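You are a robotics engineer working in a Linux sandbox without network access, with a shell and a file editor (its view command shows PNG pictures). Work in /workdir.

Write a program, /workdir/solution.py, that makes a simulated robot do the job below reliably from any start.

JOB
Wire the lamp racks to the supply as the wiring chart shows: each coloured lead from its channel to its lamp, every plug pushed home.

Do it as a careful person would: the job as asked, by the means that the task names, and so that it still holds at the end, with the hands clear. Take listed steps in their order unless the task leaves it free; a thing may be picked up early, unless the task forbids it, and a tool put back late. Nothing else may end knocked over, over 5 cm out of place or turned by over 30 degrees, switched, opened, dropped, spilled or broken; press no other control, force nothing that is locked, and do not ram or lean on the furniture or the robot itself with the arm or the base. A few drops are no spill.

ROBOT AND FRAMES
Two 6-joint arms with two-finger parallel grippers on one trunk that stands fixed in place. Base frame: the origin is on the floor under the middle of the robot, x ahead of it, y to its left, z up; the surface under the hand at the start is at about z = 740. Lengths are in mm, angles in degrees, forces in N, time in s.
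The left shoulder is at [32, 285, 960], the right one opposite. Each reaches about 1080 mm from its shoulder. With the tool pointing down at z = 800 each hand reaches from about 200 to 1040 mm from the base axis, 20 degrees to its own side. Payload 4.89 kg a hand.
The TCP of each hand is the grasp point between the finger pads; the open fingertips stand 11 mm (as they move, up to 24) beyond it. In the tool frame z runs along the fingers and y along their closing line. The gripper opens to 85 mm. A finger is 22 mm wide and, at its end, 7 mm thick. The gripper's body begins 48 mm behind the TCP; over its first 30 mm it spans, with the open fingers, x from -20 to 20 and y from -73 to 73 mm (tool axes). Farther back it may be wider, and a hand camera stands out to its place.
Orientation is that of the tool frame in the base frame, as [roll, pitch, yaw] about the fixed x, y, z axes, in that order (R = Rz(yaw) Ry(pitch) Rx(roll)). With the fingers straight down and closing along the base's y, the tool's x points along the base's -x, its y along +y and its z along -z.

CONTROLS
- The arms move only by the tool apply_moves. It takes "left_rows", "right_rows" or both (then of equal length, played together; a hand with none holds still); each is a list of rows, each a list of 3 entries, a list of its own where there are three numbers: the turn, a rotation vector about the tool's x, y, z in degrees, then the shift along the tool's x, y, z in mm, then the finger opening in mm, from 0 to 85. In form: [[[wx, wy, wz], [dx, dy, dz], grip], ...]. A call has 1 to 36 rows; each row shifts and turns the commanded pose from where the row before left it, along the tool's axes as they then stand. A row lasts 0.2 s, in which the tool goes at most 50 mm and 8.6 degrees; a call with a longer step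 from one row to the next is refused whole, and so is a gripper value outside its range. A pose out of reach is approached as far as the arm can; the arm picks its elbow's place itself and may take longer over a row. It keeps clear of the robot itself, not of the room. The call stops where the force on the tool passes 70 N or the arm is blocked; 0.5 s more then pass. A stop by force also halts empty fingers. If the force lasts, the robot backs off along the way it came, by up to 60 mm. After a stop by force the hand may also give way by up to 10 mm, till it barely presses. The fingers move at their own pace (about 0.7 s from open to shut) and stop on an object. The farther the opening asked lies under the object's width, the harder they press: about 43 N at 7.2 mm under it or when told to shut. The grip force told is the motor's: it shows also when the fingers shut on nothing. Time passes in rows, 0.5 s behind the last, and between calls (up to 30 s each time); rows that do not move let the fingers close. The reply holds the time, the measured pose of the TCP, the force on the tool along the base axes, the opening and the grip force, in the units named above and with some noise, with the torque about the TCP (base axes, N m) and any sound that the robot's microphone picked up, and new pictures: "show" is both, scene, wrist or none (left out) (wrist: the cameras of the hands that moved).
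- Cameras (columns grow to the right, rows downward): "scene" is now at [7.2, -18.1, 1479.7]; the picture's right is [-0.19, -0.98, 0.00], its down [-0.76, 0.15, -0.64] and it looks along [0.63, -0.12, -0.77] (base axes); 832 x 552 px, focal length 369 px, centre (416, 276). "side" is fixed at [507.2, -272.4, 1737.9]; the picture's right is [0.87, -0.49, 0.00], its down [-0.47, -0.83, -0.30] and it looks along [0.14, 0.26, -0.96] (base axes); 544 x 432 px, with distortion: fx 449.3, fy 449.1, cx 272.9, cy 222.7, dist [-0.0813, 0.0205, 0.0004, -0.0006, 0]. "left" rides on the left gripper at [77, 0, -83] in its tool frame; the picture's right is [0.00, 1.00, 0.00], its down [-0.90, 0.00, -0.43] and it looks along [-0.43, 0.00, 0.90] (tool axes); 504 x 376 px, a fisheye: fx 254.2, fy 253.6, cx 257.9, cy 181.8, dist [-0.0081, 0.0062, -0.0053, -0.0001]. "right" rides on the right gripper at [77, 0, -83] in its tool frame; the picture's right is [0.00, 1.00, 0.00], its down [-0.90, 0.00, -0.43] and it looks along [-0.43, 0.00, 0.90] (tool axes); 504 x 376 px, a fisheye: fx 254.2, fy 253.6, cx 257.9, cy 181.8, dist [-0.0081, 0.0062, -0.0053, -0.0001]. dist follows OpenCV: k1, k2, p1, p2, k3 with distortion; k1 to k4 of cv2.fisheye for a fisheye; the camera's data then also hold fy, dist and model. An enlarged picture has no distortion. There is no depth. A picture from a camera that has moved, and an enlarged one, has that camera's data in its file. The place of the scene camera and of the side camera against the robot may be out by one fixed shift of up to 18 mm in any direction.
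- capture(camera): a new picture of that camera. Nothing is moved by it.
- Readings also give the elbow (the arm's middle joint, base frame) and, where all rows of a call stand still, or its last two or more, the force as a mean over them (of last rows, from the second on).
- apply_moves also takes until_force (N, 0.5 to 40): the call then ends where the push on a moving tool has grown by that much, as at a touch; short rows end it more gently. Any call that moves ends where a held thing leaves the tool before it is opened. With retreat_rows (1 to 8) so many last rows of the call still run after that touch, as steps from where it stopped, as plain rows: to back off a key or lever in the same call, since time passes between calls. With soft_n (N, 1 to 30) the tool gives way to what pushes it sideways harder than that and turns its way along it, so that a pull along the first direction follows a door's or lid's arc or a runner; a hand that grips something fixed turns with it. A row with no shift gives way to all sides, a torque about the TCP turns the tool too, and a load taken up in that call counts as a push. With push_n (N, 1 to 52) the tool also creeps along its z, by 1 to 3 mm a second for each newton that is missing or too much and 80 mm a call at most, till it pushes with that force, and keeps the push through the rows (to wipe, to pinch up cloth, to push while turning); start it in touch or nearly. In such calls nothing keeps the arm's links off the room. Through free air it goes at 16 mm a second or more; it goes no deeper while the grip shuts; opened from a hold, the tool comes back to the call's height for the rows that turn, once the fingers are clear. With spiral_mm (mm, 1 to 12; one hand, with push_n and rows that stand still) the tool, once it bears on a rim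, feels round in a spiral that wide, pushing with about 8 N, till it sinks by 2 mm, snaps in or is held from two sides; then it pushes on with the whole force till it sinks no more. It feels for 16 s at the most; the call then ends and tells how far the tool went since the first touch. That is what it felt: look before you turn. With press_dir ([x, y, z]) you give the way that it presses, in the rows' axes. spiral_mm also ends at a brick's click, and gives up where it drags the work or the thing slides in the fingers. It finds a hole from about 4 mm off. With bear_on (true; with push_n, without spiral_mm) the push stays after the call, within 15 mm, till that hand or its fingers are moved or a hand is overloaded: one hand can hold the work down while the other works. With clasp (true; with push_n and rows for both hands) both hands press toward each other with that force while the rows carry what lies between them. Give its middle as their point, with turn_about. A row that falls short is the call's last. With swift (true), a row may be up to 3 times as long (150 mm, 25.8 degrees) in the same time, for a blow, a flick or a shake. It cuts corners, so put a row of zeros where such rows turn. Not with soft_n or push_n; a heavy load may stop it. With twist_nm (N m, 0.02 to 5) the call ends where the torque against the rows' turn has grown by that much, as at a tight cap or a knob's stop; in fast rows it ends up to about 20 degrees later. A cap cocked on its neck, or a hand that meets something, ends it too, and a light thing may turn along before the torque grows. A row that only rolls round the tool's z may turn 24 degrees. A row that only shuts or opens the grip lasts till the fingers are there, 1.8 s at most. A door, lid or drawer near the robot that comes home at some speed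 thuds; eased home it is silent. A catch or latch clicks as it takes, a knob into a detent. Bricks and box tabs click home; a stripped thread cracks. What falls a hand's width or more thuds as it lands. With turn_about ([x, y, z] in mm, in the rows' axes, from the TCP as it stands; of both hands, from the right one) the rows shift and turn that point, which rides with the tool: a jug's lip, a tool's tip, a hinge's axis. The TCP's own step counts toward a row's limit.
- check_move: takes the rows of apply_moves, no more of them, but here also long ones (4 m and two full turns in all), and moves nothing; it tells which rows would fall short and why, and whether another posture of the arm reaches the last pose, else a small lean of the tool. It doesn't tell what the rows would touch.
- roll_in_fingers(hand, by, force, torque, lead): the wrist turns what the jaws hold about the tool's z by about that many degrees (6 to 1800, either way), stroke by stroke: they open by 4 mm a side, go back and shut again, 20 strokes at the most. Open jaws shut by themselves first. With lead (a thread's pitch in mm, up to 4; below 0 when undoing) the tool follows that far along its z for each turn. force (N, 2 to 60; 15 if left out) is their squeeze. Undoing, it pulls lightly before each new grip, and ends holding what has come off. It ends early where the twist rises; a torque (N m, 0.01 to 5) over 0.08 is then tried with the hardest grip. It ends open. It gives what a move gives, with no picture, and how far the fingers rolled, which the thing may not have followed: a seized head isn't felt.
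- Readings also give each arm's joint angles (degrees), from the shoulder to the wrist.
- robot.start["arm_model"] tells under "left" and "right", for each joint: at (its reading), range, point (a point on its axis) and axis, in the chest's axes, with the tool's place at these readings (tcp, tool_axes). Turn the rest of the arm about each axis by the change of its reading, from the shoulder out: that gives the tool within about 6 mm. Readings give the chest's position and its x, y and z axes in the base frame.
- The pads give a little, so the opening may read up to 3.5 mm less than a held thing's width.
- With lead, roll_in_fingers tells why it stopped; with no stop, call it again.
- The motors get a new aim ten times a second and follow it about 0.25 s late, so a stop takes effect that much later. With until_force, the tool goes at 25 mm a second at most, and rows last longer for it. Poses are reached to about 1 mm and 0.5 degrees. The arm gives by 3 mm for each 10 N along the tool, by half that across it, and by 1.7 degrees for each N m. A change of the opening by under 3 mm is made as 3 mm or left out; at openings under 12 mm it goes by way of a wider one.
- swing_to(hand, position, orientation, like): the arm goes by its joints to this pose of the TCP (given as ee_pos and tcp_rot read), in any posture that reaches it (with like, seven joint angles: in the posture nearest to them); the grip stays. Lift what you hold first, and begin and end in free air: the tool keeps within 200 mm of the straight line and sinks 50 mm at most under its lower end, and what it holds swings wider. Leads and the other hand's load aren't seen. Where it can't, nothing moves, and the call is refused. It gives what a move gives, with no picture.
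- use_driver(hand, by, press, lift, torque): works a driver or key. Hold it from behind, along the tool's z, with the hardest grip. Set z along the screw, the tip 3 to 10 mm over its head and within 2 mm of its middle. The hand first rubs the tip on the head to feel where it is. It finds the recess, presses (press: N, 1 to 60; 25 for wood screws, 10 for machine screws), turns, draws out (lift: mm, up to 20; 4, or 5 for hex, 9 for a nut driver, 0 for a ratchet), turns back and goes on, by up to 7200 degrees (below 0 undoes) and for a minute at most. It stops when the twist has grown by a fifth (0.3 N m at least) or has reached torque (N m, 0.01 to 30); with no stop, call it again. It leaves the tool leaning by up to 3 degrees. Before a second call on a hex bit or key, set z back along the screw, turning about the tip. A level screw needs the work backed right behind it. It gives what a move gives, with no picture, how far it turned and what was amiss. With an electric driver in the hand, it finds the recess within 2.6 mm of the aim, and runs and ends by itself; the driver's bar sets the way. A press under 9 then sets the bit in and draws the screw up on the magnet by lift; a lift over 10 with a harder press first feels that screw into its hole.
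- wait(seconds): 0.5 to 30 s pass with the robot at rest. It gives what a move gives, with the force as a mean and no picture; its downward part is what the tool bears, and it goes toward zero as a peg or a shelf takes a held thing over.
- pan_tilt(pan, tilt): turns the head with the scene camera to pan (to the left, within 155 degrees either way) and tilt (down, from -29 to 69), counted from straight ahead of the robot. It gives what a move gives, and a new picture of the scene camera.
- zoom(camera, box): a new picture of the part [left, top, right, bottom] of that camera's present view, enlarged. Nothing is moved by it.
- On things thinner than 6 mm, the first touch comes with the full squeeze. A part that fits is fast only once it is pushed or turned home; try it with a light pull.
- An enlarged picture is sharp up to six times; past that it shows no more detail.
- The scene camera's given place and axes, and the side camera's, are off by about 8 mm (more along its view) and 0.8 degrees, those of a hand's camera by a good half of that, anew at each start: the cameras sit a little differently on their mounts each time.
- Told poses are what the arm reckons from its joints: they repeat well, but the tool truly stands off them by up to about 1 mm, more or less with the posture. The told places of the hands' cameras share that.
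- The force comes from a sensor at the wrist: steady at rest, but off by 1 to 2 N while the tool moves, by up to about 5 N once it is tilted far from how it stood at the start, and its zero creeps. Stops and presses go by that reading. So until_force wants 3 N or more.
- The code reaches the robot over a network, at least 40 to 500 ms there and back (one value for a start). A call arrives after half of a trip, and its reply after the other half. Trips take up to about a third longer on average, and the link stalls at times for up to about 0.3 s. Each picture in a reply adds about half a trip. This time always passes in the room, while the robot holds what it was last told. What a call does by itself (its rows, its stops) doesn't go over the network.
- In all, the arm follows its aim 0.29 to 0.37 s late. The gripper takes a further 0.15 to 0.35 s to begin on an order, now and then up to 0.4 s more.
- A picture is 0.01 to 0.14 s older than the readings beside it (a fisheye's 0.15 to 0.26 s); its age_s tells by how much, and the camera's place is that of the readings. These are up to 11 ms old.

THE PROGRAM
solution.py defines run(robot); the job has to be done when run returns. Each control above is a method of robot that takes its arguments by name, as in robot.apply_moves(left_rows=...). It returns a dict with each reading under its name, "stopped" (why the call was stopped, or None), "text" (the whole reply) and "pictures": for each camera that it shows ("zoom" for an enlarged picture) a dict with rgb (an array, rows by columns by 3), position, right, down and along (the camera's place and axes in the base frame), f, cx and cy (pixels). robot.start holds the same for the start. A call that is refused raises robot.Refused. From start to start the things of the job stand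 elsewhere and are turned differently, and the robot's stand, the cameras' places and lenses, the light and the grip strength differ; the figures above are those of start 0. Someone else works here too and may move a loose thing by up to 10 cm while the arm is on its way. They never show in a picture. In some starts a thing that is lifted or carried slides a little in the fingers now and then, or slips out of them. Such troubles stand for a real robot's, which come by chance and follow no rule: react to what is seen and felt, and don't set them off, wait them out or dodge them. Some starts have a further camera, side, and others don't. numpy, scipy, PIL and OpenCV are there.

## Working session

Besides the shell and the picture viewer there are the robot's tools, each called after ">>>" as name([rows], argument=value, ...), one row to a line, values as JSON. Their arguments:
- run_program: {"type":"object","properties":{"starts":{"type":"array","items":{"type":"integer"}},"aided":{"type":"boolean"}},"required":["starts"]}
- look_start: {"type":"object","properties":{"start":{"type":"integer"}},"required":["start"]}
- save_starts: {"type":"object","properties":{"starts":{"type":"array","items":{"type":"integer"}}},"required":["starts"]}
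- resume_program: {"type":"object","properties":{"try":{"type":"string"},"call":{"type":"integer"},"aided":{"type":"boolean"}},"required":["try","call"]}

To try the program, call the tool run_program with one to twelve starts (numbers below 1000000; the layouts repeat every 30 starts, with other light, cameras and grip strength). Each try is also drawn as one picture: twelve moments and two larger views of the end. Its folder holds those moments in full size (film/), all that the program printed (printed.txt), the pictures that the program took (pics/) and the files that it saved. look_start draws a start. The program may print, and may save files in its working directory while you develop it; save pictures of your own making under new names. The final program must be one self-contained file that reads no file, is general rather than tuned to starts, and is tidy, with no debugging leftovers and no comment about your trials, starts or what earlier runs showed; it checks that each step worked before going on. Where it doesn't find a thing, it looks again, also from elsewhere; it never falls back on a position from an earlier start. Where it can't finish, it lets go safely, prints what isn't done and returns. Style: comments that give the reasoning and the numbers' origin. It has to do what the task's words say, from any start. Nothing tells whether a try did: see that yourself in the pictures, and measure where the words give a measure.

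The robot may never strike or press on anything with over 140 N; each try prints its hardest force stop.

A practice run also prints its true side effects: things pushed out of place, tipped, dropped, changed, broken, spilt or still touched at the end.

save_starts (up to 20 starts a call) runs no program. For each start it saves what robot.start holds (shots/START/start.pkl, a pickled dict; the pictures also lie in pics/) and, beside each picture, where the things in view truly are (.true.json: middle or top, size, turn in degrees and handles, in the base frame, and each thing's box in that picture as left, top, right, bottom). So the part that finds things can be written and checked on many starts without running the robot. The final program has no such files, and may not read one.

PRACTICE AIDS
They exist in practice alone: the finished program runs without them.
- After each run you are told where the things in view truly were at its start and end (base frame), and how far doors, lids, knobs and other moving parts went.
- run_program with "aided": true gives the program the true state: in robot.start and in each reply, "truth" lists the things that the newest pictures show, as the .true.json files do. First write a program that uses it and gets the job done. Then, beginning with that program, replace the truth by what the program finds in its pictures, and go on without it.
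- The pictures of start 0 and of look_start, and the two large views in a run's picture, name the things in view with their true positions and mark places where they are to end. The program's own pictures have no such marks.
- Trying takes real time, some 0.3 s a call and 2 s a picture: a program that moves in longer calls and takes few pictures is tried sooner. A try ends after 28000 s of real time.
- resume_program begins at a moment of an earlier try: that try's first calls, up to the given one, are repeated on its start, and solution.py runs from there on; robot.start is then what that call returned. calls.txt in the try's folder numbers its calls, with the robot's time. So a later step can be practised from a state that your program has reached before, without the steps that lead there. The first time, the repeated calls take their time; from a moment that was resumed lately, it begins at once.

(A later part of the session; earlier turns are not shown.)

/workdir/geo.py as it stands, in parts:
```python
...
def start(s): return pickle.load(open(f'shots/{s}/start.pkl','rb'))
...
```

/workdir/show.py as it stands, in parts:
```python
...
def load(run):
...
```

```bash
cd /workdir && cat src/z_dev.py lg.sh show.py p0.py p2.py second.py; ls runs; ls runs/011*/ | head -20
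```

```text
import pickle
np.set_printoptions(precision=1, suppress=True, linewidth=200)
DEV = {"calls": 0, "views": [], "time": 0.0, "tag": "", "truth": None}
def dev(*a):
    print(f"[{DEV['calls']}|{DEV['time']:.0f}s]", *[round(float(x), 2) if isinstance(x, (float, np.floating)) else x for x in a])
def dev_move(hand, position, astray, options):
    r = hand.reply
    extra = [l for l in r["text"].split("\n") if not l.startswith(("left", "right", "time", "chest", "head pan", "stops so far"))]
    if astray and not r["stopped"] or extra or r["stopped"] and options.get("until_force", 0) not in (3,) and options.get("until_force", 0) < 10:
        dev("   move", hand.name[0], hand.pose()[0], "aim", (position - hand.origin) @ hand.frame, "F", hand.force(), "op", hand.opening(), "ASTRAY" if astray else "", options, (r["stopped"] or "").replace("the force on the tool","F").replace("stopped in row","st")[:60], [e[:150] for e in extra if not e.startswith("stopped")])
def dev_view(hand, view):
    DEV["views"].append(dict(call=DEV["calls"], hand=hand.name, position=view.position, axes=view.axes, pose=hand.pose(), opening=hand.opening(), origin=hand.origin, frame=hand.frame, cam=(hand.camera.position, hand.camera.axes), truth=DEV["truth"], meta={k: v for k, v in view.picture.items() if k != "rgb"}))
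def dev_tag(tag, **k):
    DEV["views"][-1].update(tag=tag, **{a: (vars(b) if isinstance(b, Plug) else b) for a, b in k.items()})
class DevRobot:
    def __init__(s, robot):
        s.r = robot; s.start = robot.start; s.Refused = robot.Refused
    def __getattr__(s, n):
        f = getattr(s.r, n)
        def g(**k):
            DEV["calls"] += 1
            r = f(**k)
            DEV["time"] = r.get("time", DEV["time"]); DEV["truth"] = r.get("truth", DEV["truth"])
            return r
        return g
def dev_state(job):
    DEV.setdefault("states", {})[DEV["calls"]] = pickle.loads(pickle.dumps(dict(job={k: v for k, v in vars(job).items() if k not in ("robot", "hands")}, hands={h.name: dict(aim=h.aim, order=h.order) for h in job.hands})))
_run = run
def run(robot):
    robot = DevRobot(robot)
    try:
        if not RESUME:
            return _run(robot)
        DEV["calls"] = RESUME["call"]
        robot.start = dict(robot.start, pictures={h: dict(m, rgb=np.zeros((376, 504, 3), np.uint8)) for h, m in RESUME["meta"].items()})
        job = Job(robot)
        job.chart = dict(red=("1", "A"), yellow=("2", "C"), blue=("3", "B"), green=("4", "D"), white=("5", "F"), black=("6", "E"))
        for h in job.hands:
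            d = RESUME["hands"].get(h.name)
            if d:
                h.origin, h.frame, h.camera = d["origin"], d["frame"], View(h.camera.picture, *d["cam"])
            h.order = 85.0 if h.opening() > 80 else 0.0 if robot.start[h.name + "_gripper_force"] > 10 else h.opening()
        if RESUME["state"]:
            vars(job).update(RESUME["state"]["job"])
        if RESUME["mode"] == "probe":
            probe(job, *job.hands)
        else:
            job.wire()
    finally:
        pickle.dump(DEV["views"], open("views.pkl", "wb"))
        pickle.dump(DEV.get("states", {}), open("states.pkl", "wb"))
#!/bin/bash
# lg.sh RUN [from to]
f=$(ls -d runs/$1* | tail -1)/printed.txt
sed -E "s/F changed by as much as was asked; the co?m?m?a?n?/asked/; s/'until_force': //; s/ \((left|right) hand\)//; s/ +/ /g; s/ \[\]$//; s/\[ /[/g" $f | awk -v a=${2:-0} -v b=${3:-99999} '{n=substr($1,2)+0; if(n>=a&&n<=b) print}' | grep -v "{3} st.*asked" | cut -c1-${W:-170}
import json,pickle,sys,glob,os
from mont import mont
exec(''.join(l for n in('a_head','b_station','c_leads') for l in open(f'src/{n}.py') if not l.rstrip().endswith('# dev')))
def load(run):
    V=pickle.load(open(run+'/views.pkl','rb'))
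    F=sorted(glob.glob(run+'/pics/*_zoom.png'),key=lambda f:int(os.path.basename(f).split('_')[0]))
    F=[f for f in F if abs(json.load(open(f[:-3]+'json'))['position'][2]-1480)>80]
    if len(F)!=len(V): print('pics',len(F),'views',len(V))
    for d,f in zip(V,F):
        if True:
            d['view']=View(dict(d['meta'],rgb=cv2.imread(f)[...,::-1]),d['position'],d['axes'])
    return [d for d in V if 'view' in d]
def draw(d,size=None):
    v=d['view']; im=v.rgb.copy()
    if d.get('plug'):
        p=Plug(**d['plug'])
        for u in v.project(p.outline(v.position)[0]): cv2.circle(im,tuple(np.int32(np.round(u))),1,(0,255,255),-1)
    if size: im=cv2.resize(im,(size,size),interpolation=cv2.INTER_AREA)
    cv2.putText(im,f"{d['call']} {d.get('tag','')}",(4,16),0,.55,(255,255,0),2)
    return im
if __name__=='__main__':
    run=sorted(glob.glob('runs/'+sys.argv[1]+'*'))[-1]; V=load(run); sel=sys.argv[2]
    lo,hi=(int(sys.argv[3]),int(sys.argv[4])) if len(sys.argv)>4 else (0,9999)
    V=[d for d in V if (sel=='all' or d.get('tag') in sel.split(',')) and lo<=d['call']<=hi][:24]
    n=len(V); cols=4 if n<=8 else 5 if n<=15 else 6; size=min(504,1800//cols)
    mont([draw(d,size) for d in V],min(cols,n),'v/a.png'); print(run,n)
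def look_held(hand, held, socket, tag):
    position, axes = hand.pose()
    guess = held.seen_at(position, axes)
    view = hand.look(np.vstack([guess.point + corners([-35, 35], [-20, 20], 0), socket_point(socket) + 10 * UP]))
    plug = find_plug(view, guess, (3, 1, 1.5, 2, 6))
    dev_tag(tag, plug=plug)
    return plug
def status(hand, held):
    p, a = hand.pose(); g = held.seen_at(p, a)
    return ("tip", g.along(24) - socket_point(SOCK), "yaw", g.yaw, "pitch", g.pitch, "F", np.array(hand.reply.get(hand.name + "_mean force", hand.force())), "T", np.array(hand.reply[hand.name + "_wrist_torque"]) * 1000, hand.opening(), hand.reply[hand.name + "_gripper_force"], "SNAP" if hand.heard("snap") else "")
def look_held(hand, held, socket, tag):
    position, axes = hand.pose()
    guess = held.seen_at(position, axes)
    view = hand.look(np.vstack([guess.point + corners([-35, 35], [-20, 20], 0), socket_point(socket) + 10 * UP]))
    plug = find_plug(view, guess, (3, 1, 1.5, 2, 6))
    dev_tag(tag, plug=plug)
    return plug
def status(hand, held):
    p, a = hand.pose(); g = held.seen_at(p, a)
    return ("tip", g.along(24) - socket_point(SOCK), "yaw", g.yaw, "pitch", g.pitch, "F", np.array(hand.reply.get(hand.name + "_mean force", hand.force())), "T", np.array(hand.reply[hand.name + "_wrist_torque"]) * 1000, hand.opening(), hand.reply[hand.name + "_gripper_force"], "SNAP" if hand.heard("snap") else "")
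SOCK = "2"
def probe(job, left, right):
    hand = left; held = Held("yellow", np.array([-4., 0, 21.5]), 12 - 0.74)
    hand.move(rest=2)
    plug, hole = job.see_held(hand, held, SOCK)
    tip = plug.along(PIN_TIP)
    goal = hand.in_bench(*hand.aim)[0] + [-3 - tip[0], hole[1] - tip[1], SOCKET_Z - tip[2]]
    axes = hand.in_bench(*hand.aim)[1]
    def raw(d, rest=2):
        n = int(np.ceil(np.linalg.norm(d) / 1.5))
        hand.reply = hand.robot.apply_moves(left_rows=[[[0, 0, 0], (hand.aim[1].T @ d / n).tolist(), 0]] * n + [STILL + [0]] * rest)
    hand.move(goal, step=3)
    for off in ((0, 1.2), (0, 2.2), (0.9, 1.2), (-0.9, 1.2)):
        o = np.r_[0, off]
        raw(o, 0); raw(np.array([14., 0, 0]))
        dev(off, *status(hand, held))
        if hand.heard("snap"): break
        raw(np.array([-14., 0, 0]), 0); raw(-o, 0)
    else:
        raw(np.array([14., 0, 1]))
        hand.reply = hand.robot.apply_moves(left_rows=[STILL + [0]] * 3, push_n=1, press_dir=(hand.aim[1].T @ AHEAD).tolist()) if 0 else hand.reply
        raw(np.array([-5., 0, 0]))
        dev("eased", *status(hand, held))
        hand.aim = hand.told()
        hand.set_opening(20)
        p = look_held(hand, held, SOCK, "free"); dev("   seen tip", p.along(24) - socket_point(SOCK), p.yaw, p.pitch, p.score)
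        # shoulder push
        axes = tool_axes(0, 5)
        spot = p.along(-14 - 11 - 2.5); spot[2] = p.along(-14)[2]
        hand.move(spot - axes @ [0, 0, 15], axes, step=4, rest=1)
        hand.set_opening(9.5)
        dev("around boot", hand.pose()[0], hand.opening(), hand.force())
        hand.look(p.point + corners([-35, 35], [-20, 20], 0))
        for k in range(12):
            raw(np.array([1.5, 0, 0]), 3)
            dev(k, hand.pose()[0], hand.opening(), np.array(hand.reply["left_mean force"]), hand.heard("snap"))
            if hand.heard("snap"): break
        hand.look(p.point + corners([-35, 35], [-20, 20], 0))
import re,sys,glob
Y={"A":305,"B":250,"C":195,"1":110,"2":66,"3":22,"4":-22,"5":-66,"6":-110,"D":-195,"E":-250,"F":-305}
for f in sorted(sum([glob.glob(f'runs/{a}*/printed.txt') for a in sys.argv[1:]],[])):
    print(f); opts={}; pend=None; done=set()
    for l in open(f):
        m=re.search(r'option (\w+) (\w) \[ *([-\d.]+) +([-\d.]+) *\] (-?\d+) \S+ (.*)',l)
        if m:
            c,s,x,y,a,rest=m.groups(); opts[c,s]=(round(float(x)),round(float(y)),int(a))
            if pend and pend[0]==c and s!=pend[1]:
                sg=1 if Y[pend[1]]>Y[s] else -1
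                print(f"  {c:6} {pend[1]} from {pend[2]} out {(Y[pend[1]]-pend[2][1])*sg:4}  2nd {pend[3]} -> x {float(x):.0f} sep {(Y[pend[1]]-float(y))*sg:.0f} yaw {int(a)*sg} {rest}"); pend=None
        m=re.search(r'===== (\w+) (\w)',l)
        if m and m[1] not in done:
            o=[v for k,v in opts.items() if k[0]==m[1] and k[1]!=m[2]]
            pend=(m[1],m[2],opts[m[1],m[2]],o[0] if o else None); done.add(m[1])
003_start0
004_start0
005_start0
006_start0
007_start0
008_start15
008_start4
009_start19
009_start20
009_start22
009_start24
009_start29
009_start3
009_start7
009_start8
010_start0
011_start0
011_start15
011_start4
012_start4
013_start4
runs/011_start0/:
calls.txt
film
film.png
pics
printed.txt
solution.py
views.pkl

runs/011_start15/:
calls.txt
film
film.png
pics
printed.txt
solution.py
views.pkl

runs/011_start4/:
calls.txt
```

View /workdir/start0/pics/000_scene.png

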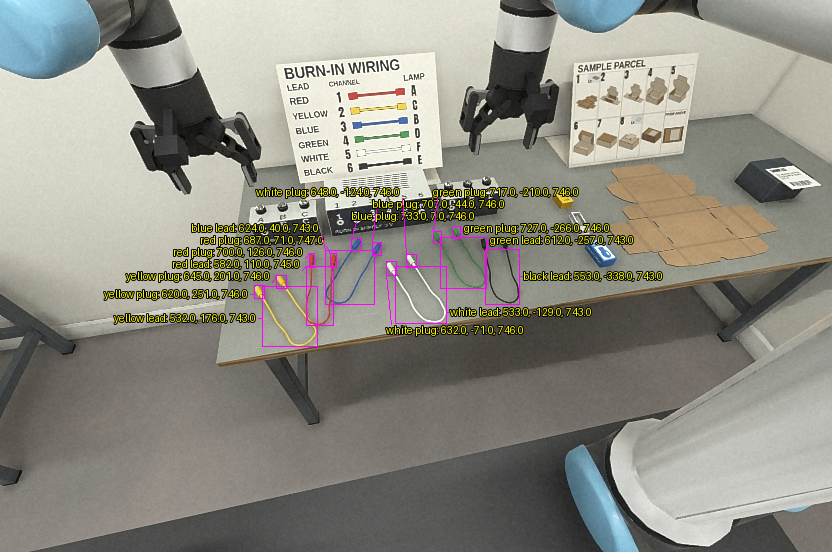

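View /workdir/runs/011_start15/film.png

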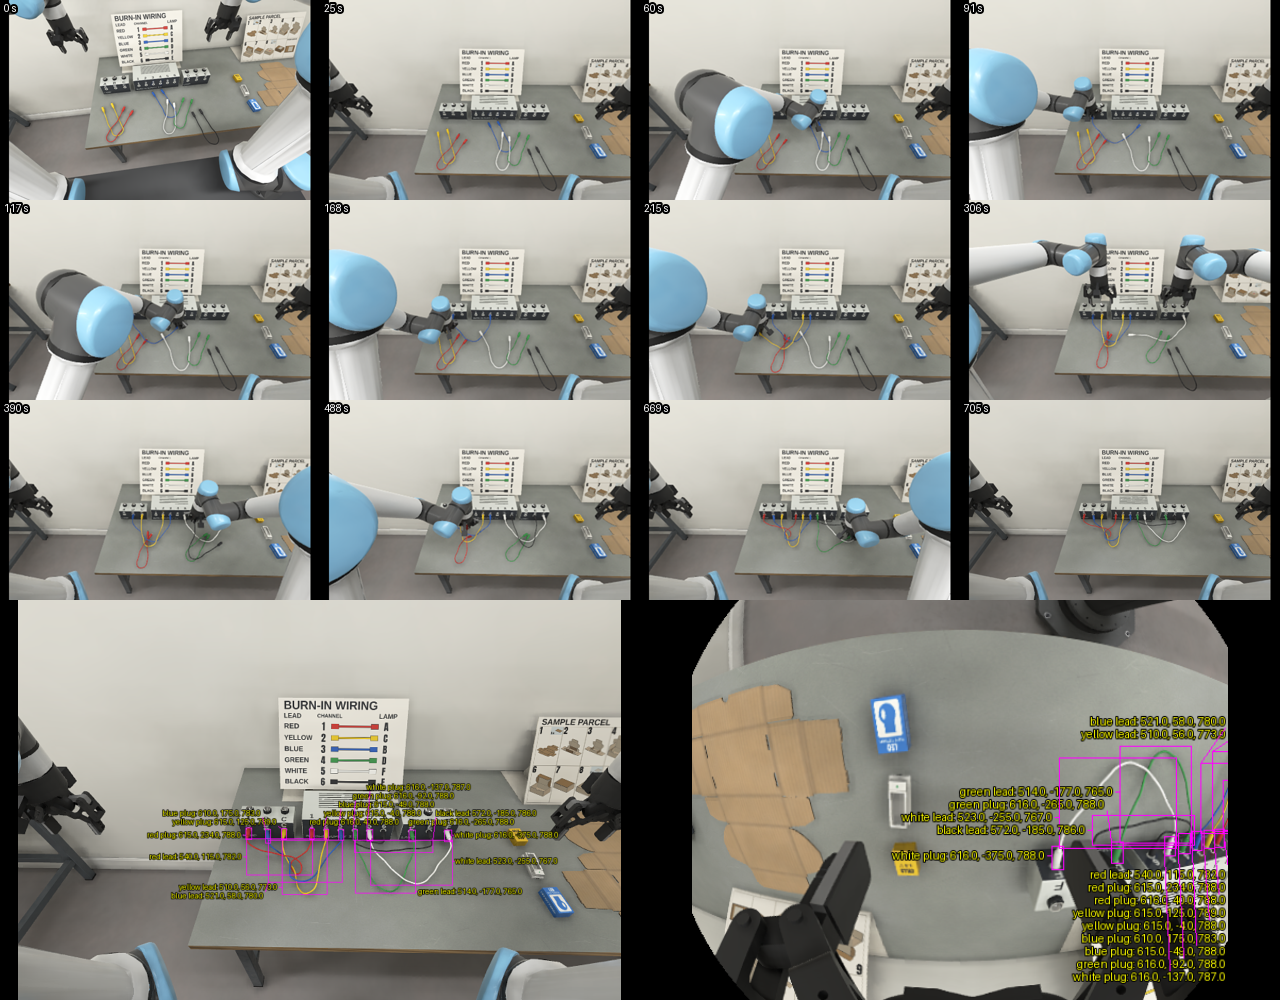

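```bash
cd /workdir && W=150 ./lg.sh 011_start15 | grep -v option | head -150; python3 second.py 011 010
```

```text
[8|10s] adjust left [4] [0.1 -0. 0.5 0.1 0. -0. 631.3 -67. 740. -0.2] 0.02
[10|13s] adjust left [4, 3] [0.1 -2.7 0. 0.2 0.2 0.1 630.3 -70.4 740. -0.3] 0.04
[12|16s] adjust left [4, 3, 4] [0.3 -2.5 -0. 0.2 0.2 0.2 629.9 -70.2 740. -0.4] 0.05
[16|21s] adjust left [4, 3, 4, 6] [0.1 -5. -0.2 -0.1 0.3 -0.4 631. -70.4 740. 0.1] 0.1
[19|28s] adjust right [3] [0.5 0. 6.6 -0.2 0.1 0.1 623.3 -70.4 740. 0.1] 0.05
[21|30s] adjust right [3, 4] [-5.7 -1.6 10.3 -0.4 -0.4 0.2 633.4 -71.7 740. -0.4] 0.08
[23|34s] adjust right [3, 4, 4] [-6.7 -1.8 9.7 -0.5 -0.2 -0.3 631. -70.3 740.1 0.4] 0.14
[25|36s] adjust right [3, 4, 4, 4] [-6.4 -1.3 9.8 -0.5 -0.3 -0.3 631.3 -70.1 740.2 0.3] 0.14
[30|46s] ===== blue B
[33|50s] close [-43.6 26.4 6.4] 21.4 [1.0, 0.68]
[33|50s] grips [(0, 12, 0), (6, 12, -15), (10, 12, -25), (10, 22, 0)] tows [0, 2, 4] tries 0
[37|60s] touch 1.06 lean 12 run_in 0 cost 0.0
[39|62s] down [-43.3 26.3 6. ] 21.64 0.36 0.99
[40|64s] grip 13.0 [0.7 -0.2 0.9]
[44|80s] before [-3.8 -0. 21.7] moved [-1.2 -0.6 -0.7] 0.82 -1.58 0.76 hole [0. -0.2 -0.6] 0.94
[46|86s] move l [-29.4 250.2 69.1] aim [-8.9 250.1 69.5] F [-0.7 0. 1.1] op 13.0 ASTRAY {10} st 12: asked
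[46|86s] pushed 10 [5.5 -0.1 0. ] False
[47|88s] move l [-28.5 250.2 69.7] aim [-8.9 250.1 69.5] F [3. -0.4 1.1] op 13.0 ASTRAY {14} st 7: asked
[47|88s] pushed 14 [6.4 -0.1 0.6] False
[48|91s] move l [-21.8 250.2 69.7] aim [-8.9 250.1 69.5] F [-0.6 0.3 1.5] op 13.0 ASTRAY {18} st 15: asked ['heard: snap']
[48|91s] pushed 18 [13.1 -0.1 0.6] True
[56|102s] ===== blue 3
[58|108s] move l [-32.2 -43.2 137.8] aim [-32. -43.5 140. ] F [-0.2 0.1 -0.7] op 85.3 ASTRAY {}
[59|108s] close [-57.4 -27.6 6.4] -42.55 [1.0, 0.68]
[59|108s] grips [(0, 12, 0), (6, 12, -15), (10, 12, -25), (10, 22, 0)] tows [0, 2, 4] tries 0
[63|117s] touch 0.86 lean 12 run_in 0 cost 0.0
[65|118s] down [-57.4 -27.6 6.4] -42.33 -0.23 0.99
[66|121s] grip 13.0 [0.5 0.2 1.2]
[70|130s] before [-3. -0. 21.1] moved [-0.2 -0.5 0.1] -0.2 -0.31 0.76 hole [0. -0.3 -0.9] 0.94
[72|138s] move l [-21. 22.2 67.7] aim [-9.2 22.4 67.7] F [-3.8 0.6 2.3] op 13.0 ASTRAY {28} st 26: asked ['heard: snap']
[72|138s] pushed 28 [13.9 -0.1 1.1] True
[77|146s] move l [-106.5 175.3 256.7] aim [-103.3 173.9 260. ] F [-0.4 -0.4 -0.3] op 85.3 ASTRAY {}
[79|150s] move r [-109.9 -167.2 261.1] aim [-108.1 -168. 260. ] F [-0. -0.3 -0.7] op 85.3 ASTRAY {}
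[80|150s] ===== yellow 2
[83|155s] close [-94.3 274.6 6.5] 21.57 [1.0, 0.68]
[83|155s] grips [(0, 12, 0), (6, 12, -15), (6, 12, 15), (10, 12, -25)] tows [0, 2, 4] tries 0
[87|164s] touch 0.86 lean 12 run_in 0 cost 0.0
[89|166s] down [-94.1 274.5 5.8] 21.59 0.5 1.0
[90|168s] grip 13.0 [0.7 -0.1 1.2]
[94|183s] before [-3.7 -0. 21.6] moved [0.1 -0.6 0.1] 0.38 -0.7 0.76 hole [0. -0.2 -0.9] 0.94
[96|192s] move l [-21.5 66. 68.2] aim [-10. 66.2 68.3] F [-4. 0.4 1.9] op 13.0 ASTRAY {28} st 26: asked ['heard: snap']
[96|192s] pushed 28 [14.3 -0.2 -0.3] True
[101|200s] move l [-106.3 174.2 257.8] aim [-103.3 173.9 260. ] F [-0.8 -0.3 -0.5] op 85.3 ASTRAY {}
[104|203s] ===== yellow C
[107|209s] close [-111. 322.4 6.4] 54.99 [1.0, 0.68]
[107|209s] grips [(0, 12, 0), (6, 12, -15), (6, 12, 15), (10, 12, -25)] tows [0, 2, 4] tries 0
[111|218s] touch 0.76 lean 12 run_in 0 cost 0.0
[113|219s] down [-110.3 322.2 6. ] 55.17 0.96 0.95
[114|222s] grip 13.0 [0.9 -0.5 0.5]
[118|234s] before [-4. -0. 21.5] moved [0.1 -0.6 0. ] 0.41 -0.52 0.82 hole [0. -0.3 -0.6] 0.93
[120|242s] move l [-21.2 195.3 68. ] aim [-10.2 195. 68.2] F [-3.7 0.6 0.9] op 13.0 ASTRAY {28} st 26: asked ['heard: snap']
[120|242s] pushed 28 [14.6 0.6 -0.6] True
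[125|250s] move l [-106.7 175. 258.7] aim [-103.3 173.9 260. ] F [-0.4 -0.1 -0.2] op 85.3 ASTRAY {}
[128|253s] ===== white F
[131|259s] close [-138.4 -84.9 6.5] -5.33 [1.0, 0.68]
[131|259s] grips [(0, 12, 0), (6, 12, -15), (6, 12, 15), (10, 12, -25)] tows [2, 20, 47] tries 0
[135|268s] touch 0.98 lean 12 run_in 0 cost 0.0
[137|270s] down [-138.5 -84.8 6.5] -5.13 -1.64 0.96
[138|272s] grip 13.0 [0.5 0.6 0.8]
[142|289s] before [-4.4 -0. 21.2] moved [0. -0. 0.1] 0.24 -0.24 0.71 hole [0. -0.1 -0.8] 0.94
[144|296s] move r [-23.5 -305.2 67. ] aim [-11.3 -305.3 67.3] F [-2.3 -0.2 0.9] op 13.0 ASTRAY {28} st 24: asked ['heard: snap']
[144|296s] pushed 28 [13.1 0.5 0.6] True
[151|308s] move r [-110.3 -169.6 259.5] aim [-108.1 -168. 260. ] F [-0.4 -0.1 -0.3] op 85.3 ASTRAY {}
[152|308s] ===== white 5
[155|315s] close [-115.4 22.2 6.5] 92.0 [1.0, 0.68]
[155|315s] grips [(0, 12, 0), (6, 12, -15), (6, 12, 15), (10, 12, -25)] tows [0, 2, 4] tries 0
[159|325s] touch 0.88 lean 12 run_in 0 cost 0.0
[161|326s] down [-115.4 22.4 5.6] 91.92 0.77 0.91
[162|329s] grip 13.0 [0.1 0.2 1.4]
[166|340s] before [-2.9 -0. 22. ] moved [-0.2 -0.1 0. ] 0.48 -0.1 0.71 hole [0. 0.6 -0.8] 0.93
[168|346s] move r [-23. -65.9 68.6] aim [-9. -65.6 68.7] F [2.2 0.1 -0.7] op 13.0 ASTRAY {10} st 14: asked
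[168|346s] pushed 10 [11. -0.6 -0.2] False
[169|349s] move r [-20.5 -65.7 68.7] aim [-9. -65.6 68.7] F [-0.6 -0.1 -0.2] op 13.0 ASTRAY {14} st 10: asked ['heard: snap']
[169|349s] pushed 14 [13.5 -0.4 -0.1] True
[174|358s] move l [-105. 172.4 261.5] aim [-103.3 173.9 260. ] F [-0.9 -0.6 -0.3] op 85.3 ASTRAY {}
[177|360s] ===== black 6
[180|366s] close [-216.7 -178.3 6.4] 10.91 [1.0, 0.82]
[180|366s] grips [(0, 12, 0), (6, 12, -15), (6, 12, 15), (10, 12, -25)] tows [0, 2, 4] tries 0
[184|375s] touch 0.88 lean 12 run_in 0 cost 0.0
[186|376s] down [-216.6 -178.2 5.9] 10.86 -0.41 0.97
[187|378s] grip 13.0 [1.1 0.6 0.4]
[191|393s] before [-3.7 0. 21.6] moved [-0.2 -0. -0.2] 0.15 0.4 0.71 hole [0. 0.3 -0.3] 0.93
[193|400s] move r [-21.8 -109.8 68.4] aim [-10.1 -109.8 68. ] F [-0.8 0.5 -0.5] op 13.0 ASTRAY {28} st 25: asked ['heard: snap']
[193|400s] pushed 28 [14. 0.6 0.8] True
[200|412s] move r [-111. -168.9 258. ] aim [-108.1 -168. 260. ] F [-0.6 0.2 -0.3] op 85.3 ASTRAY {}
[201|412s] ===== black E
[204|418s] close [-166.6 -250.1 6.4] -67.25 [1.0, 0.76]
[204|418s] grips [(0, 12, 0), (6, 12, -15), (6, 12, 15), (10, 12, -25)] tows [0, 2, 4] tries 0
[208|428s] touch 0.88 lean 12 run_in 0 cost 0.0
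[210|430s] down [-166.5 -250.4 5.8] -67.19 0.52 0.97
[211|432s] grip 13.0 [0.4 0.4 0.2]
[215|443s] before [-3.9 -0. 22.1] moved [-0.2 0.1 0. ] 0.29 0.58 0.76 hole [0. 0. -0.9] 0.94
[217|451s] move r [-21.8 -249.8 68. ] aim [-10. -250.1 68.4] F [-1. -0.5 -1.9] op 13.0 ASTRAY {28} st 24: asked ['heard: snap']
[217|451s] pushed 28 [13.6 -0.7 -0.5] True
[222|460s] move l [-106.3 172.5 260.4] aim [-103.3 173.9 260. ] F [-0.9 -0.3 0.1] op 85.3 ASTRAY {}
[224|462s] move r [-110.5 -169.9 260.6] aim [-108.1 -168. 260. ] F [-0.6 -0.1 -0.1] op 85.3 ASTRAY {}
[225|462s] ===== red A
[228|467s] close [-111.2 154.1 6.5] 0.85 [1.0, 0.68]
[228|467s] grips [(25, 12, 25), (29, 12, 35), (30, 12, 15), (35, 22, 25)] tows [26, 28, 30] tries 0
[232|476s] touch 0.86 lean 12 run_in 25 cost 25.2
[235|480s] down [-111.4 154.1 5.9] 0.89 -3.71 0.53
[235|480s] down again [-112.7 151.3 6.2] 1.95 -0.23 0.89
[237|484s] grip 13.0 [0.4 0.4 0.4]
[241|498s] before [-3. -0. 21.8] moved [1.1 -0.5 0. ] 0.1 -1.55 0.76 hole [0. -0.1 -0.1] 0.89
[243|506s] move l [-21.3 305.4 68.4] aim [-10.8 305.3 68.9] F [-3.1 -0.1 -2.6] op 13.0 ASTRAY {28} st 26: asked ['heard: snap']
[243|506s] pushed 28 [14.4 -0.1 -2.7] True
[248|514s] move l [-105.8 173.8 260.5] aim [-103.3 173.9 260. ] F [-1.2 -0.6 -0.7] op 85.3 ASTRAY {}
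[251|517s] ===== red 1
[254|522s] close [-35.8 148. 6.5] -31.35 [1.0, 0.71]
[254|522s] grips [] tows [6, 8, 10] tries 0
[254|522s] tow [-81.9 176.1 6.5] -31.35 to [-96. 173. 6.5]
[258|531s] touch 1.04 lean 0 run_in 0.0 cost 6.0
[262|539s] towed 2.9
[264|543s] move l [-141.8 172.2 132.8] aim [-149.5 172.1 140. ] F [29.6 -4.1 -22.5] op 17.3 ASTRAY {}
[265|544s] move l [-121.4 170.6 165.8] aim [-110. 170. 260.] F [21.7 -3.9 -17.8] op 51.5 ASTRAY {} st 3: F passed its limit at 125 N (the readings
[266|545s] move l [-105.3 170.3 188.2] aim [-103.3 173.9 260. ] F [23.1 -13.3 -35.8] op 56.9 ASTRAY {} st 4: F passed its limit at 119 N (the readings
[268|549s] move r [-109.8 -167.1 258.8] aim [-108.1 -168. 260. ] F [-0.4 -0.1 -0.2] op 85.3 ASTRAY {}
[269|549s] ===== green 4
[270|552s] move l [-200.4 592.2 293.7] aim [-199.9 590.7 280. ] F [-0.1 -0.2 -0.5] op 85.3 ASTRAY {}
[272|554s] close [-114.2 -180.9 6.5] -52.21 [1.0, 0.68, 1.0, 0.68]
[272|554s] grips [(38, 12, -25), (44, 12, 35), (48, 22, -25), (50, 12, -15)] tows [16, 18, 20] tries 0
[276|564s] touch 0.78 lean 12 run_in -25 cost 38.5
[279|568s] down [-114.2 -180.7 8.5] -52.01 0.99 0.82
[280|570s] grip 13.0 [0.2 0.9 -0.3]
[285|585s] before [-3.7 0. 19.8] moved [4. 0. -0.8] -0.23 -8.35 0.74 hole [0. 0.4 -0.3] 0.92
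[287|592s] move r [-28. -21.7 70.6] aim [-13.1 -21.5 70.7] F [-2.8 -0.2 -1.2] op 13.0 ASTRAY {28} st 21: asked
[287|592s] pushed 28 [9.4 0.3 -0.6] False
[288|596s] move r [-20.8 -21.7 67.7] aim [-13.1 -21.5 70.7] F [-22.4 -1.5 -1.9] op 13.0 {36} ['heard: snap']
[288|596s] pushed 36 [16.6 0.2 -3.5] True
[289|598s] move r [-20.8 -21.7 67.7] aim [-13.1 -21.5 70.7] F [0. 0.1 0.2] op 19.4 ASTRAY {}
[295|608s] move r [-104.8 -167.8 260.3] aim [-108.1 -168. 260. ] F [-0.4 0.4 -0.3] op 85.3 ASTRAY {}
[296|608s] ===== red 1
[299|612s] close [-85. 139.7 6.4] -33.27 [1.0, 0.68]
[299|612s] grips [(0, 12, 0), (6, 12, -15), (6, 12, 15), (10, 12, -25)] tows [0, 2, 4] tries 0
[303|622s] touch 0.76 lean 12 run_in 0 cost 0.0
[305|623s] down [-85.2 139.5 5.9] -32.97 0.71 0.99
[306|625s] grip 13.0 [0.2 -0.5 1.1]
[310|634s] before [-4. 0. 21.7] moved [-0.2 -0.6 -0.2] 0.15 -1.43 0.76 hole [0. -0.3 -0.6] 0.94
[312|642s] move l [-21.8 110.4 69.1] aim [-9.9 110.2 69. ] F [-3.7 -0.8 0.7] op 13.0 ASTRAY {28} st 26: asked ['heard: snap']
[312|642s] pushed 28 [13.7 -0.9 -0.1] True
[318|652s] ===== green D
[321|658s] close [-125.7 -206. 6.4] -56.61 [1.0, 0.68]
[321|658s] grips [(0, 12, 0), (6, 12, 15), (10, 12, 25), (10, 22, 0)] tows [16, 18, 20] tries 0
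[325|667s] touch 0.98 lean 12 run_in 0 cost 0.0
[327|669s] down [-125.5 -205.9 6.3] -56.38 -1.1 0.95
[328|671s] grip 13.0 [0.5 0.6 -0.3]
[332|681s] before [-3.7 0. 21.3] moved [-0.5 -0. 0.2] 0.24 0.36 0.66 hole [0. 0.3 -0.8] 0.94
[334|688s] move r [-22.5 -194.9 67.8] aim [-10. -194.8 67.3] F [-3.8 0.3 2.8] op 13.0 ASTRAY {28} st 22: asked ['heard: snap']
[334|688s] pushed 28 [12. -0.5 1. ] True
[339|698s] move l [-107.2 173.3 256.3] aim [-103.3 173.9 260. ] F [-0.7 -0.3 0. ] op 85.3 ASTRAY {}
runs/010_start0/printed.txt
  blue   3 from (-73, 26, -32) out    4  2nd (-48, 78, -34) -> x -37 sep 56 yaw 0 clutter 0.0 True -229
  green  D from (-53, -195, 10) out    0  2nd (-62, -140, 10) -> x -54 sep 62 yaw -8 clutter 0.0 True -223
  red    1 from (-93, 138, 0) out   28  2nd (-80, 196, 0) -> x -64 sep 95 yaw -18 clutter 0.0 True -216
  black  E from (-120, -312, -8) out  -62  2nd (-111, -257, -10) -> x -37 sep 12 yaw -158 clutter 6.0 False 2763
  yellow C from (-161, 320, 28) out -125  2nd (-136, 270, 26) -> x -102 sep -75 yaw 50 clutter 138.0 True 843
  white  5 from (-148, 0, 16) out  -66  2nd (-134, -54, 16) -> x -52 sep 11 yaw 14 clutter 0.0 False 2797
runs/011_start0/printed.txt
  blue   B from (-47, 77, -34) out  173  2nd (-72, 25, -32) -> x -74 sep 219 yaw -52 (1, 12, 0) -222
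  green  4 from (-62, -140, 10) out  118  2nd (-53, -195, 10) -> x -50 sep 170 yaw -34 (0, 12, 0) -250
  black  6 from (-111, -256, -8) out  146  2nd (-118, -312, -10) -> x -114 sep 198 yaw -60 (0, 12, 0) -186
  yellow 2 from (-136, 270, 28) out  204  2nd (-161, 320, 28) -> x -158 sep 243 yaw -80 (1, 12, 0) -138
  white  5 from (-147, 1, 18) out  -67  2nd (-131, -53, 16) -> x -50 sep 9 yaw 18 None 150
runs/011_start15/printed.txt
  blue   B from (-44, 28, 20) out  222  2nd (-33, -30, 22) -> x -57 sep 276 yaw -42 (12, 12, -15) -196
  yellow 2 from (-94, 275, 22) out  209  2nd (-116, 327, 20) -> x -111 sep 257 yaw -56 (1, 12, 0) -184
  white  F from (-139, -85, -4) out  220  2nd (-106, 82, 22) -> x -116 sep 327 yaw -94 (0, 12, 0) -184
  black  6 from (-217, -179, 12) out   69  2nd (-204, -226, 16) -> x -165 sep 140 yaw -68 (0, 12, 0) -135
  red    A from (-111, 154, 2) out  151  2nd (-149, 152, -26) -> x -36 sep 156 yaw -30 None 136
  green  4 from (-114, -180, -54) out  158  2nd (-124, -194, -36) -> x -125 sep 183 yaw -58 (0, 12, 0) -175
runs/011_start4/printed.txt
  red    A from (-46, 218, -6) out   87  2nd (-79, 169, -10) -> x -76 sep 136 yaw -32 (0, 12, 0) -224
  yellow 2 from (-50, 270, 8) out  204  2nd (-57, 325, 10) -> x -43 sep 263 yaw -44 None 643
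  black  6 from (-68, -276, -6) out  166  2nd (-73, -332, -8) -> x -71 sep 216 yaw -50 (0, 12, 0) -229
  green  4 from (-95, -166, -4) out  144  2nd (-100, -222, -4) -> x -72 sep 216 yaw -42 (1, 12, 0) 222
  white  F from (-123, -50, 22) out  255  2nd (-135, -4, 18) -> x -138 sep 264 yaw -70 (12, 12, 25) 36
```

```bash
cd /workdir && cp -r src src_v1 && python3 - <<'E'
import pickle,json,glob,numpy as np
S=pickle.load(open('shots/0/start.pkl','rb'))
print([ (j['range']) for j in S['arm_model']['left']['joints']] if 'joints' in S['arm_model']['left'] else S['arm_model']['left'])
print([k for k in S])
E
head -c 1500 runs/011_start15/calls.txt; echo; ls shots/0 shots/0/pics; cat shots/0/pics/*scene*.true.json | head -c 900; sed -n 255,270p runs/011_start15/calls.txt | cut -c1-200
```

```text
{'at': [11.8, 2.12, 0.0, 91.02, 93.17, 89.98, 11.77], 'range': [[-170.0, 170.0], [-95.0, 112.0], [0.0, 0.0], [2.0, 164.0], [-66.0, 273.0], [-170.0, 170.0], [-175.0, 175.0]], 'point': [[60.0, 420.0, 0.0], [31.8, 284.9, 0.0], [31.8, 284.9, 0.0], [74.0, 409.9, 424.7], [457.1, 329.9, 403.2], [431.1, 205.6, 403.2], [529.1, 185.1, 303.2]], 'axis': [[0.0, 0.0, -1.0], [0.2045, 0.9789, 0.0], [0.0, 0.0, 0.0], [0.2045, 0.9789, 0.0], [-0.2045, -0.9789, 0.0], [0.9789, -0.2045, 0.0004], [-0.0003, 0.0004, 1.0]], 'slides': [False, False, False, False, False, False, False], 'tcp': [529.1, 185.0, 161.2], 'tool_axes': [[-1.0, 0.0005, -0.0003], [0.0005, 1.0, -0.0004], [0.0003, -0.0004, -1.0]]}
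['stopped', 'text', 'time', 'left_ee_pos', 'left_tcp_rot', 'left_force', 'left_wrist_torque', 'left_opening', 'left_gripper_force', 'left_joint angles', 'left_elbow', 'right_ee_pos', 'right_tcp_rot', 'right_force', 'right_wrist_torque', 'right_opening', 'right_gripper_force', 'right_joint angles', 'right_elbow', 'chest position', 'chest axes', 'head pan, tilt', 'pictures', 'arm_model']
1 2.2 s apply_moves
2 4.2 s apply_moves
3 5.5 s pan_tilt
4 5.8 s zoom
5 6.1 s zoom
6 6.5 s zoom
7 10.2 s apply_moves
8 10.4 s zoom
9 12.8 s apply_moves
10 12.9 s zoom
11 16.1 s apply_moves
12 16.3 s zoom
13 18.8 s apply_moves
14 19.0 s zoom
15 21.2 s apply_moves
16 21.4 s zoom
17 24.8 s apply_moves
18 27.6 s apply_moves
19 27.8 s zoom
20 30.1 s apply_moves
21 30.3 s zoom
22 33.5 s apply_moves
23 33.7 s zoom
24 36.3 s apply_moves
25 36.4 s zoom
26 38.6 s apply_moves
27 41.9 s apply_moves
28 42.0 s zoom
29 45.5 s apply_moves
30 45.6 s zoom
31 48.3 s apply_moves
32 50.5 s apply_moves
33 50.7 s zoom
34 53.2 s apply_moves
35 54.4 s apply_moves
36 57.4 s apply_moves
37 60.2 s apply_moves
38 61.7 s apply_moves
39 61.9 s zoom
40 63.9 s apply_moves
41 67.7 s apply_moves
42 77.6 s apply_moves
43 80.4 s apply_moves
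44 80.6 s zoom
45 82.5 s apply_moves
46 85.5 s apply_moves
47 87.5 s apply_moves
48 91.3 s apply_moves
49 92.9 s apply_moves
50 94.5 s apply_moves
51 95.8 s apply_moves
52 97.4 s apply_moves
53 98.8 s apply_moves
54 99.0 s zoom
55 102.4 s apply_moves
56 102.6 s zoom
57 105.2 s apply_moves
58 107.6 s apply_moves
59 107.8 s zoom
60 110.2 s apply_moves
61 111.4 s apply_moves
62 114.4 s apply_moves
63 117.1 s apply_moves
64 118.5 s apply_moves
65 118.7 s zoom
66 120.8 s apply_moves
67 124.4 s apply_moves
68 127.0 s apply_moves
69 130.0 s apply_moves
70 130.2 s zoom
71 132.1 s apply_moves
72 138.2 s apply_moves
73 140.2 s apply_moves
74 141.9 s apply_moves
75 143.1 s apply_moves
7
shots/0:
pics
start.pkl

shots/0/pics:
000_left.json
000_left.png
000_left.true.json
000_right.json
000_right.png
000_right.true.json
000_scene.json
000_scene.png
000_scene.true.json
000_side.json
000_side.png
000_side.true.json
{"time_s": 0.0, "things": [{"name": "red lead", "centre": [582.0, 110.0, 745.0], "corners": [[679.0, 127.0, 746.0], [510.0, 134.0, 746.0], [505.0, 101.0, 745.0], [665.0, 74.0, 747.0]], "top_z": 747.0, "box": [306, 266, 333, 325]}, {"name": "red plug", "centre": [700.0, 126.0, 746.0], "size": [13.0, 13.0, 48.0], "yaw": -92.0, "tilt": 90, "foot_top_z": [740.0, 753.0], "box": [309, 253, 314, 267]}, {"name": "red plug", "centre": [687.0, 71.0, 747.0], "size": [13.0, 13.0, 48.0], "yaw": -100.0, "tilt": 89, "foot_top_z": [740.0, 754.0], "box": [330, 253, 336, 267]}, {"name": "yellow lead", "centre": [532.0, 176.0, 743.0], "corners": [[625.0, 191.0, 746.0], [600.0, 241.0, 746.0], [459.0, 162.0, 742.0], [481.0, 123.0, 742.0]], "top_z": 746.0, "box": [262, 286, 317, 346]}, {"name": "yellow plug", "centre": [620.0, 251.0, 746.0], "size": [13.0, 13.0, 48.0], "yaw": -64.0, "tilt": 90, "foot_top_z":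 255 524.1 s apply_moves
256 525.3 s apply_moves
257 528.4 s apply_moves
258 531.2 s apply_moves
259 532.6 s apply_moves
260 534.5 s apply_moves
261 536.5 s apply_moves
262 539.3 s apply_moves
263 541.2 s apply_moves
264 542.8 s apply_moves
265 544.0 s apply_moves
266 545.4 s apply_moves
267 545.6 s zoom
268 548.6 s apply_moves
269 548.8 s zoom
270 551.8 s apply_moves
```

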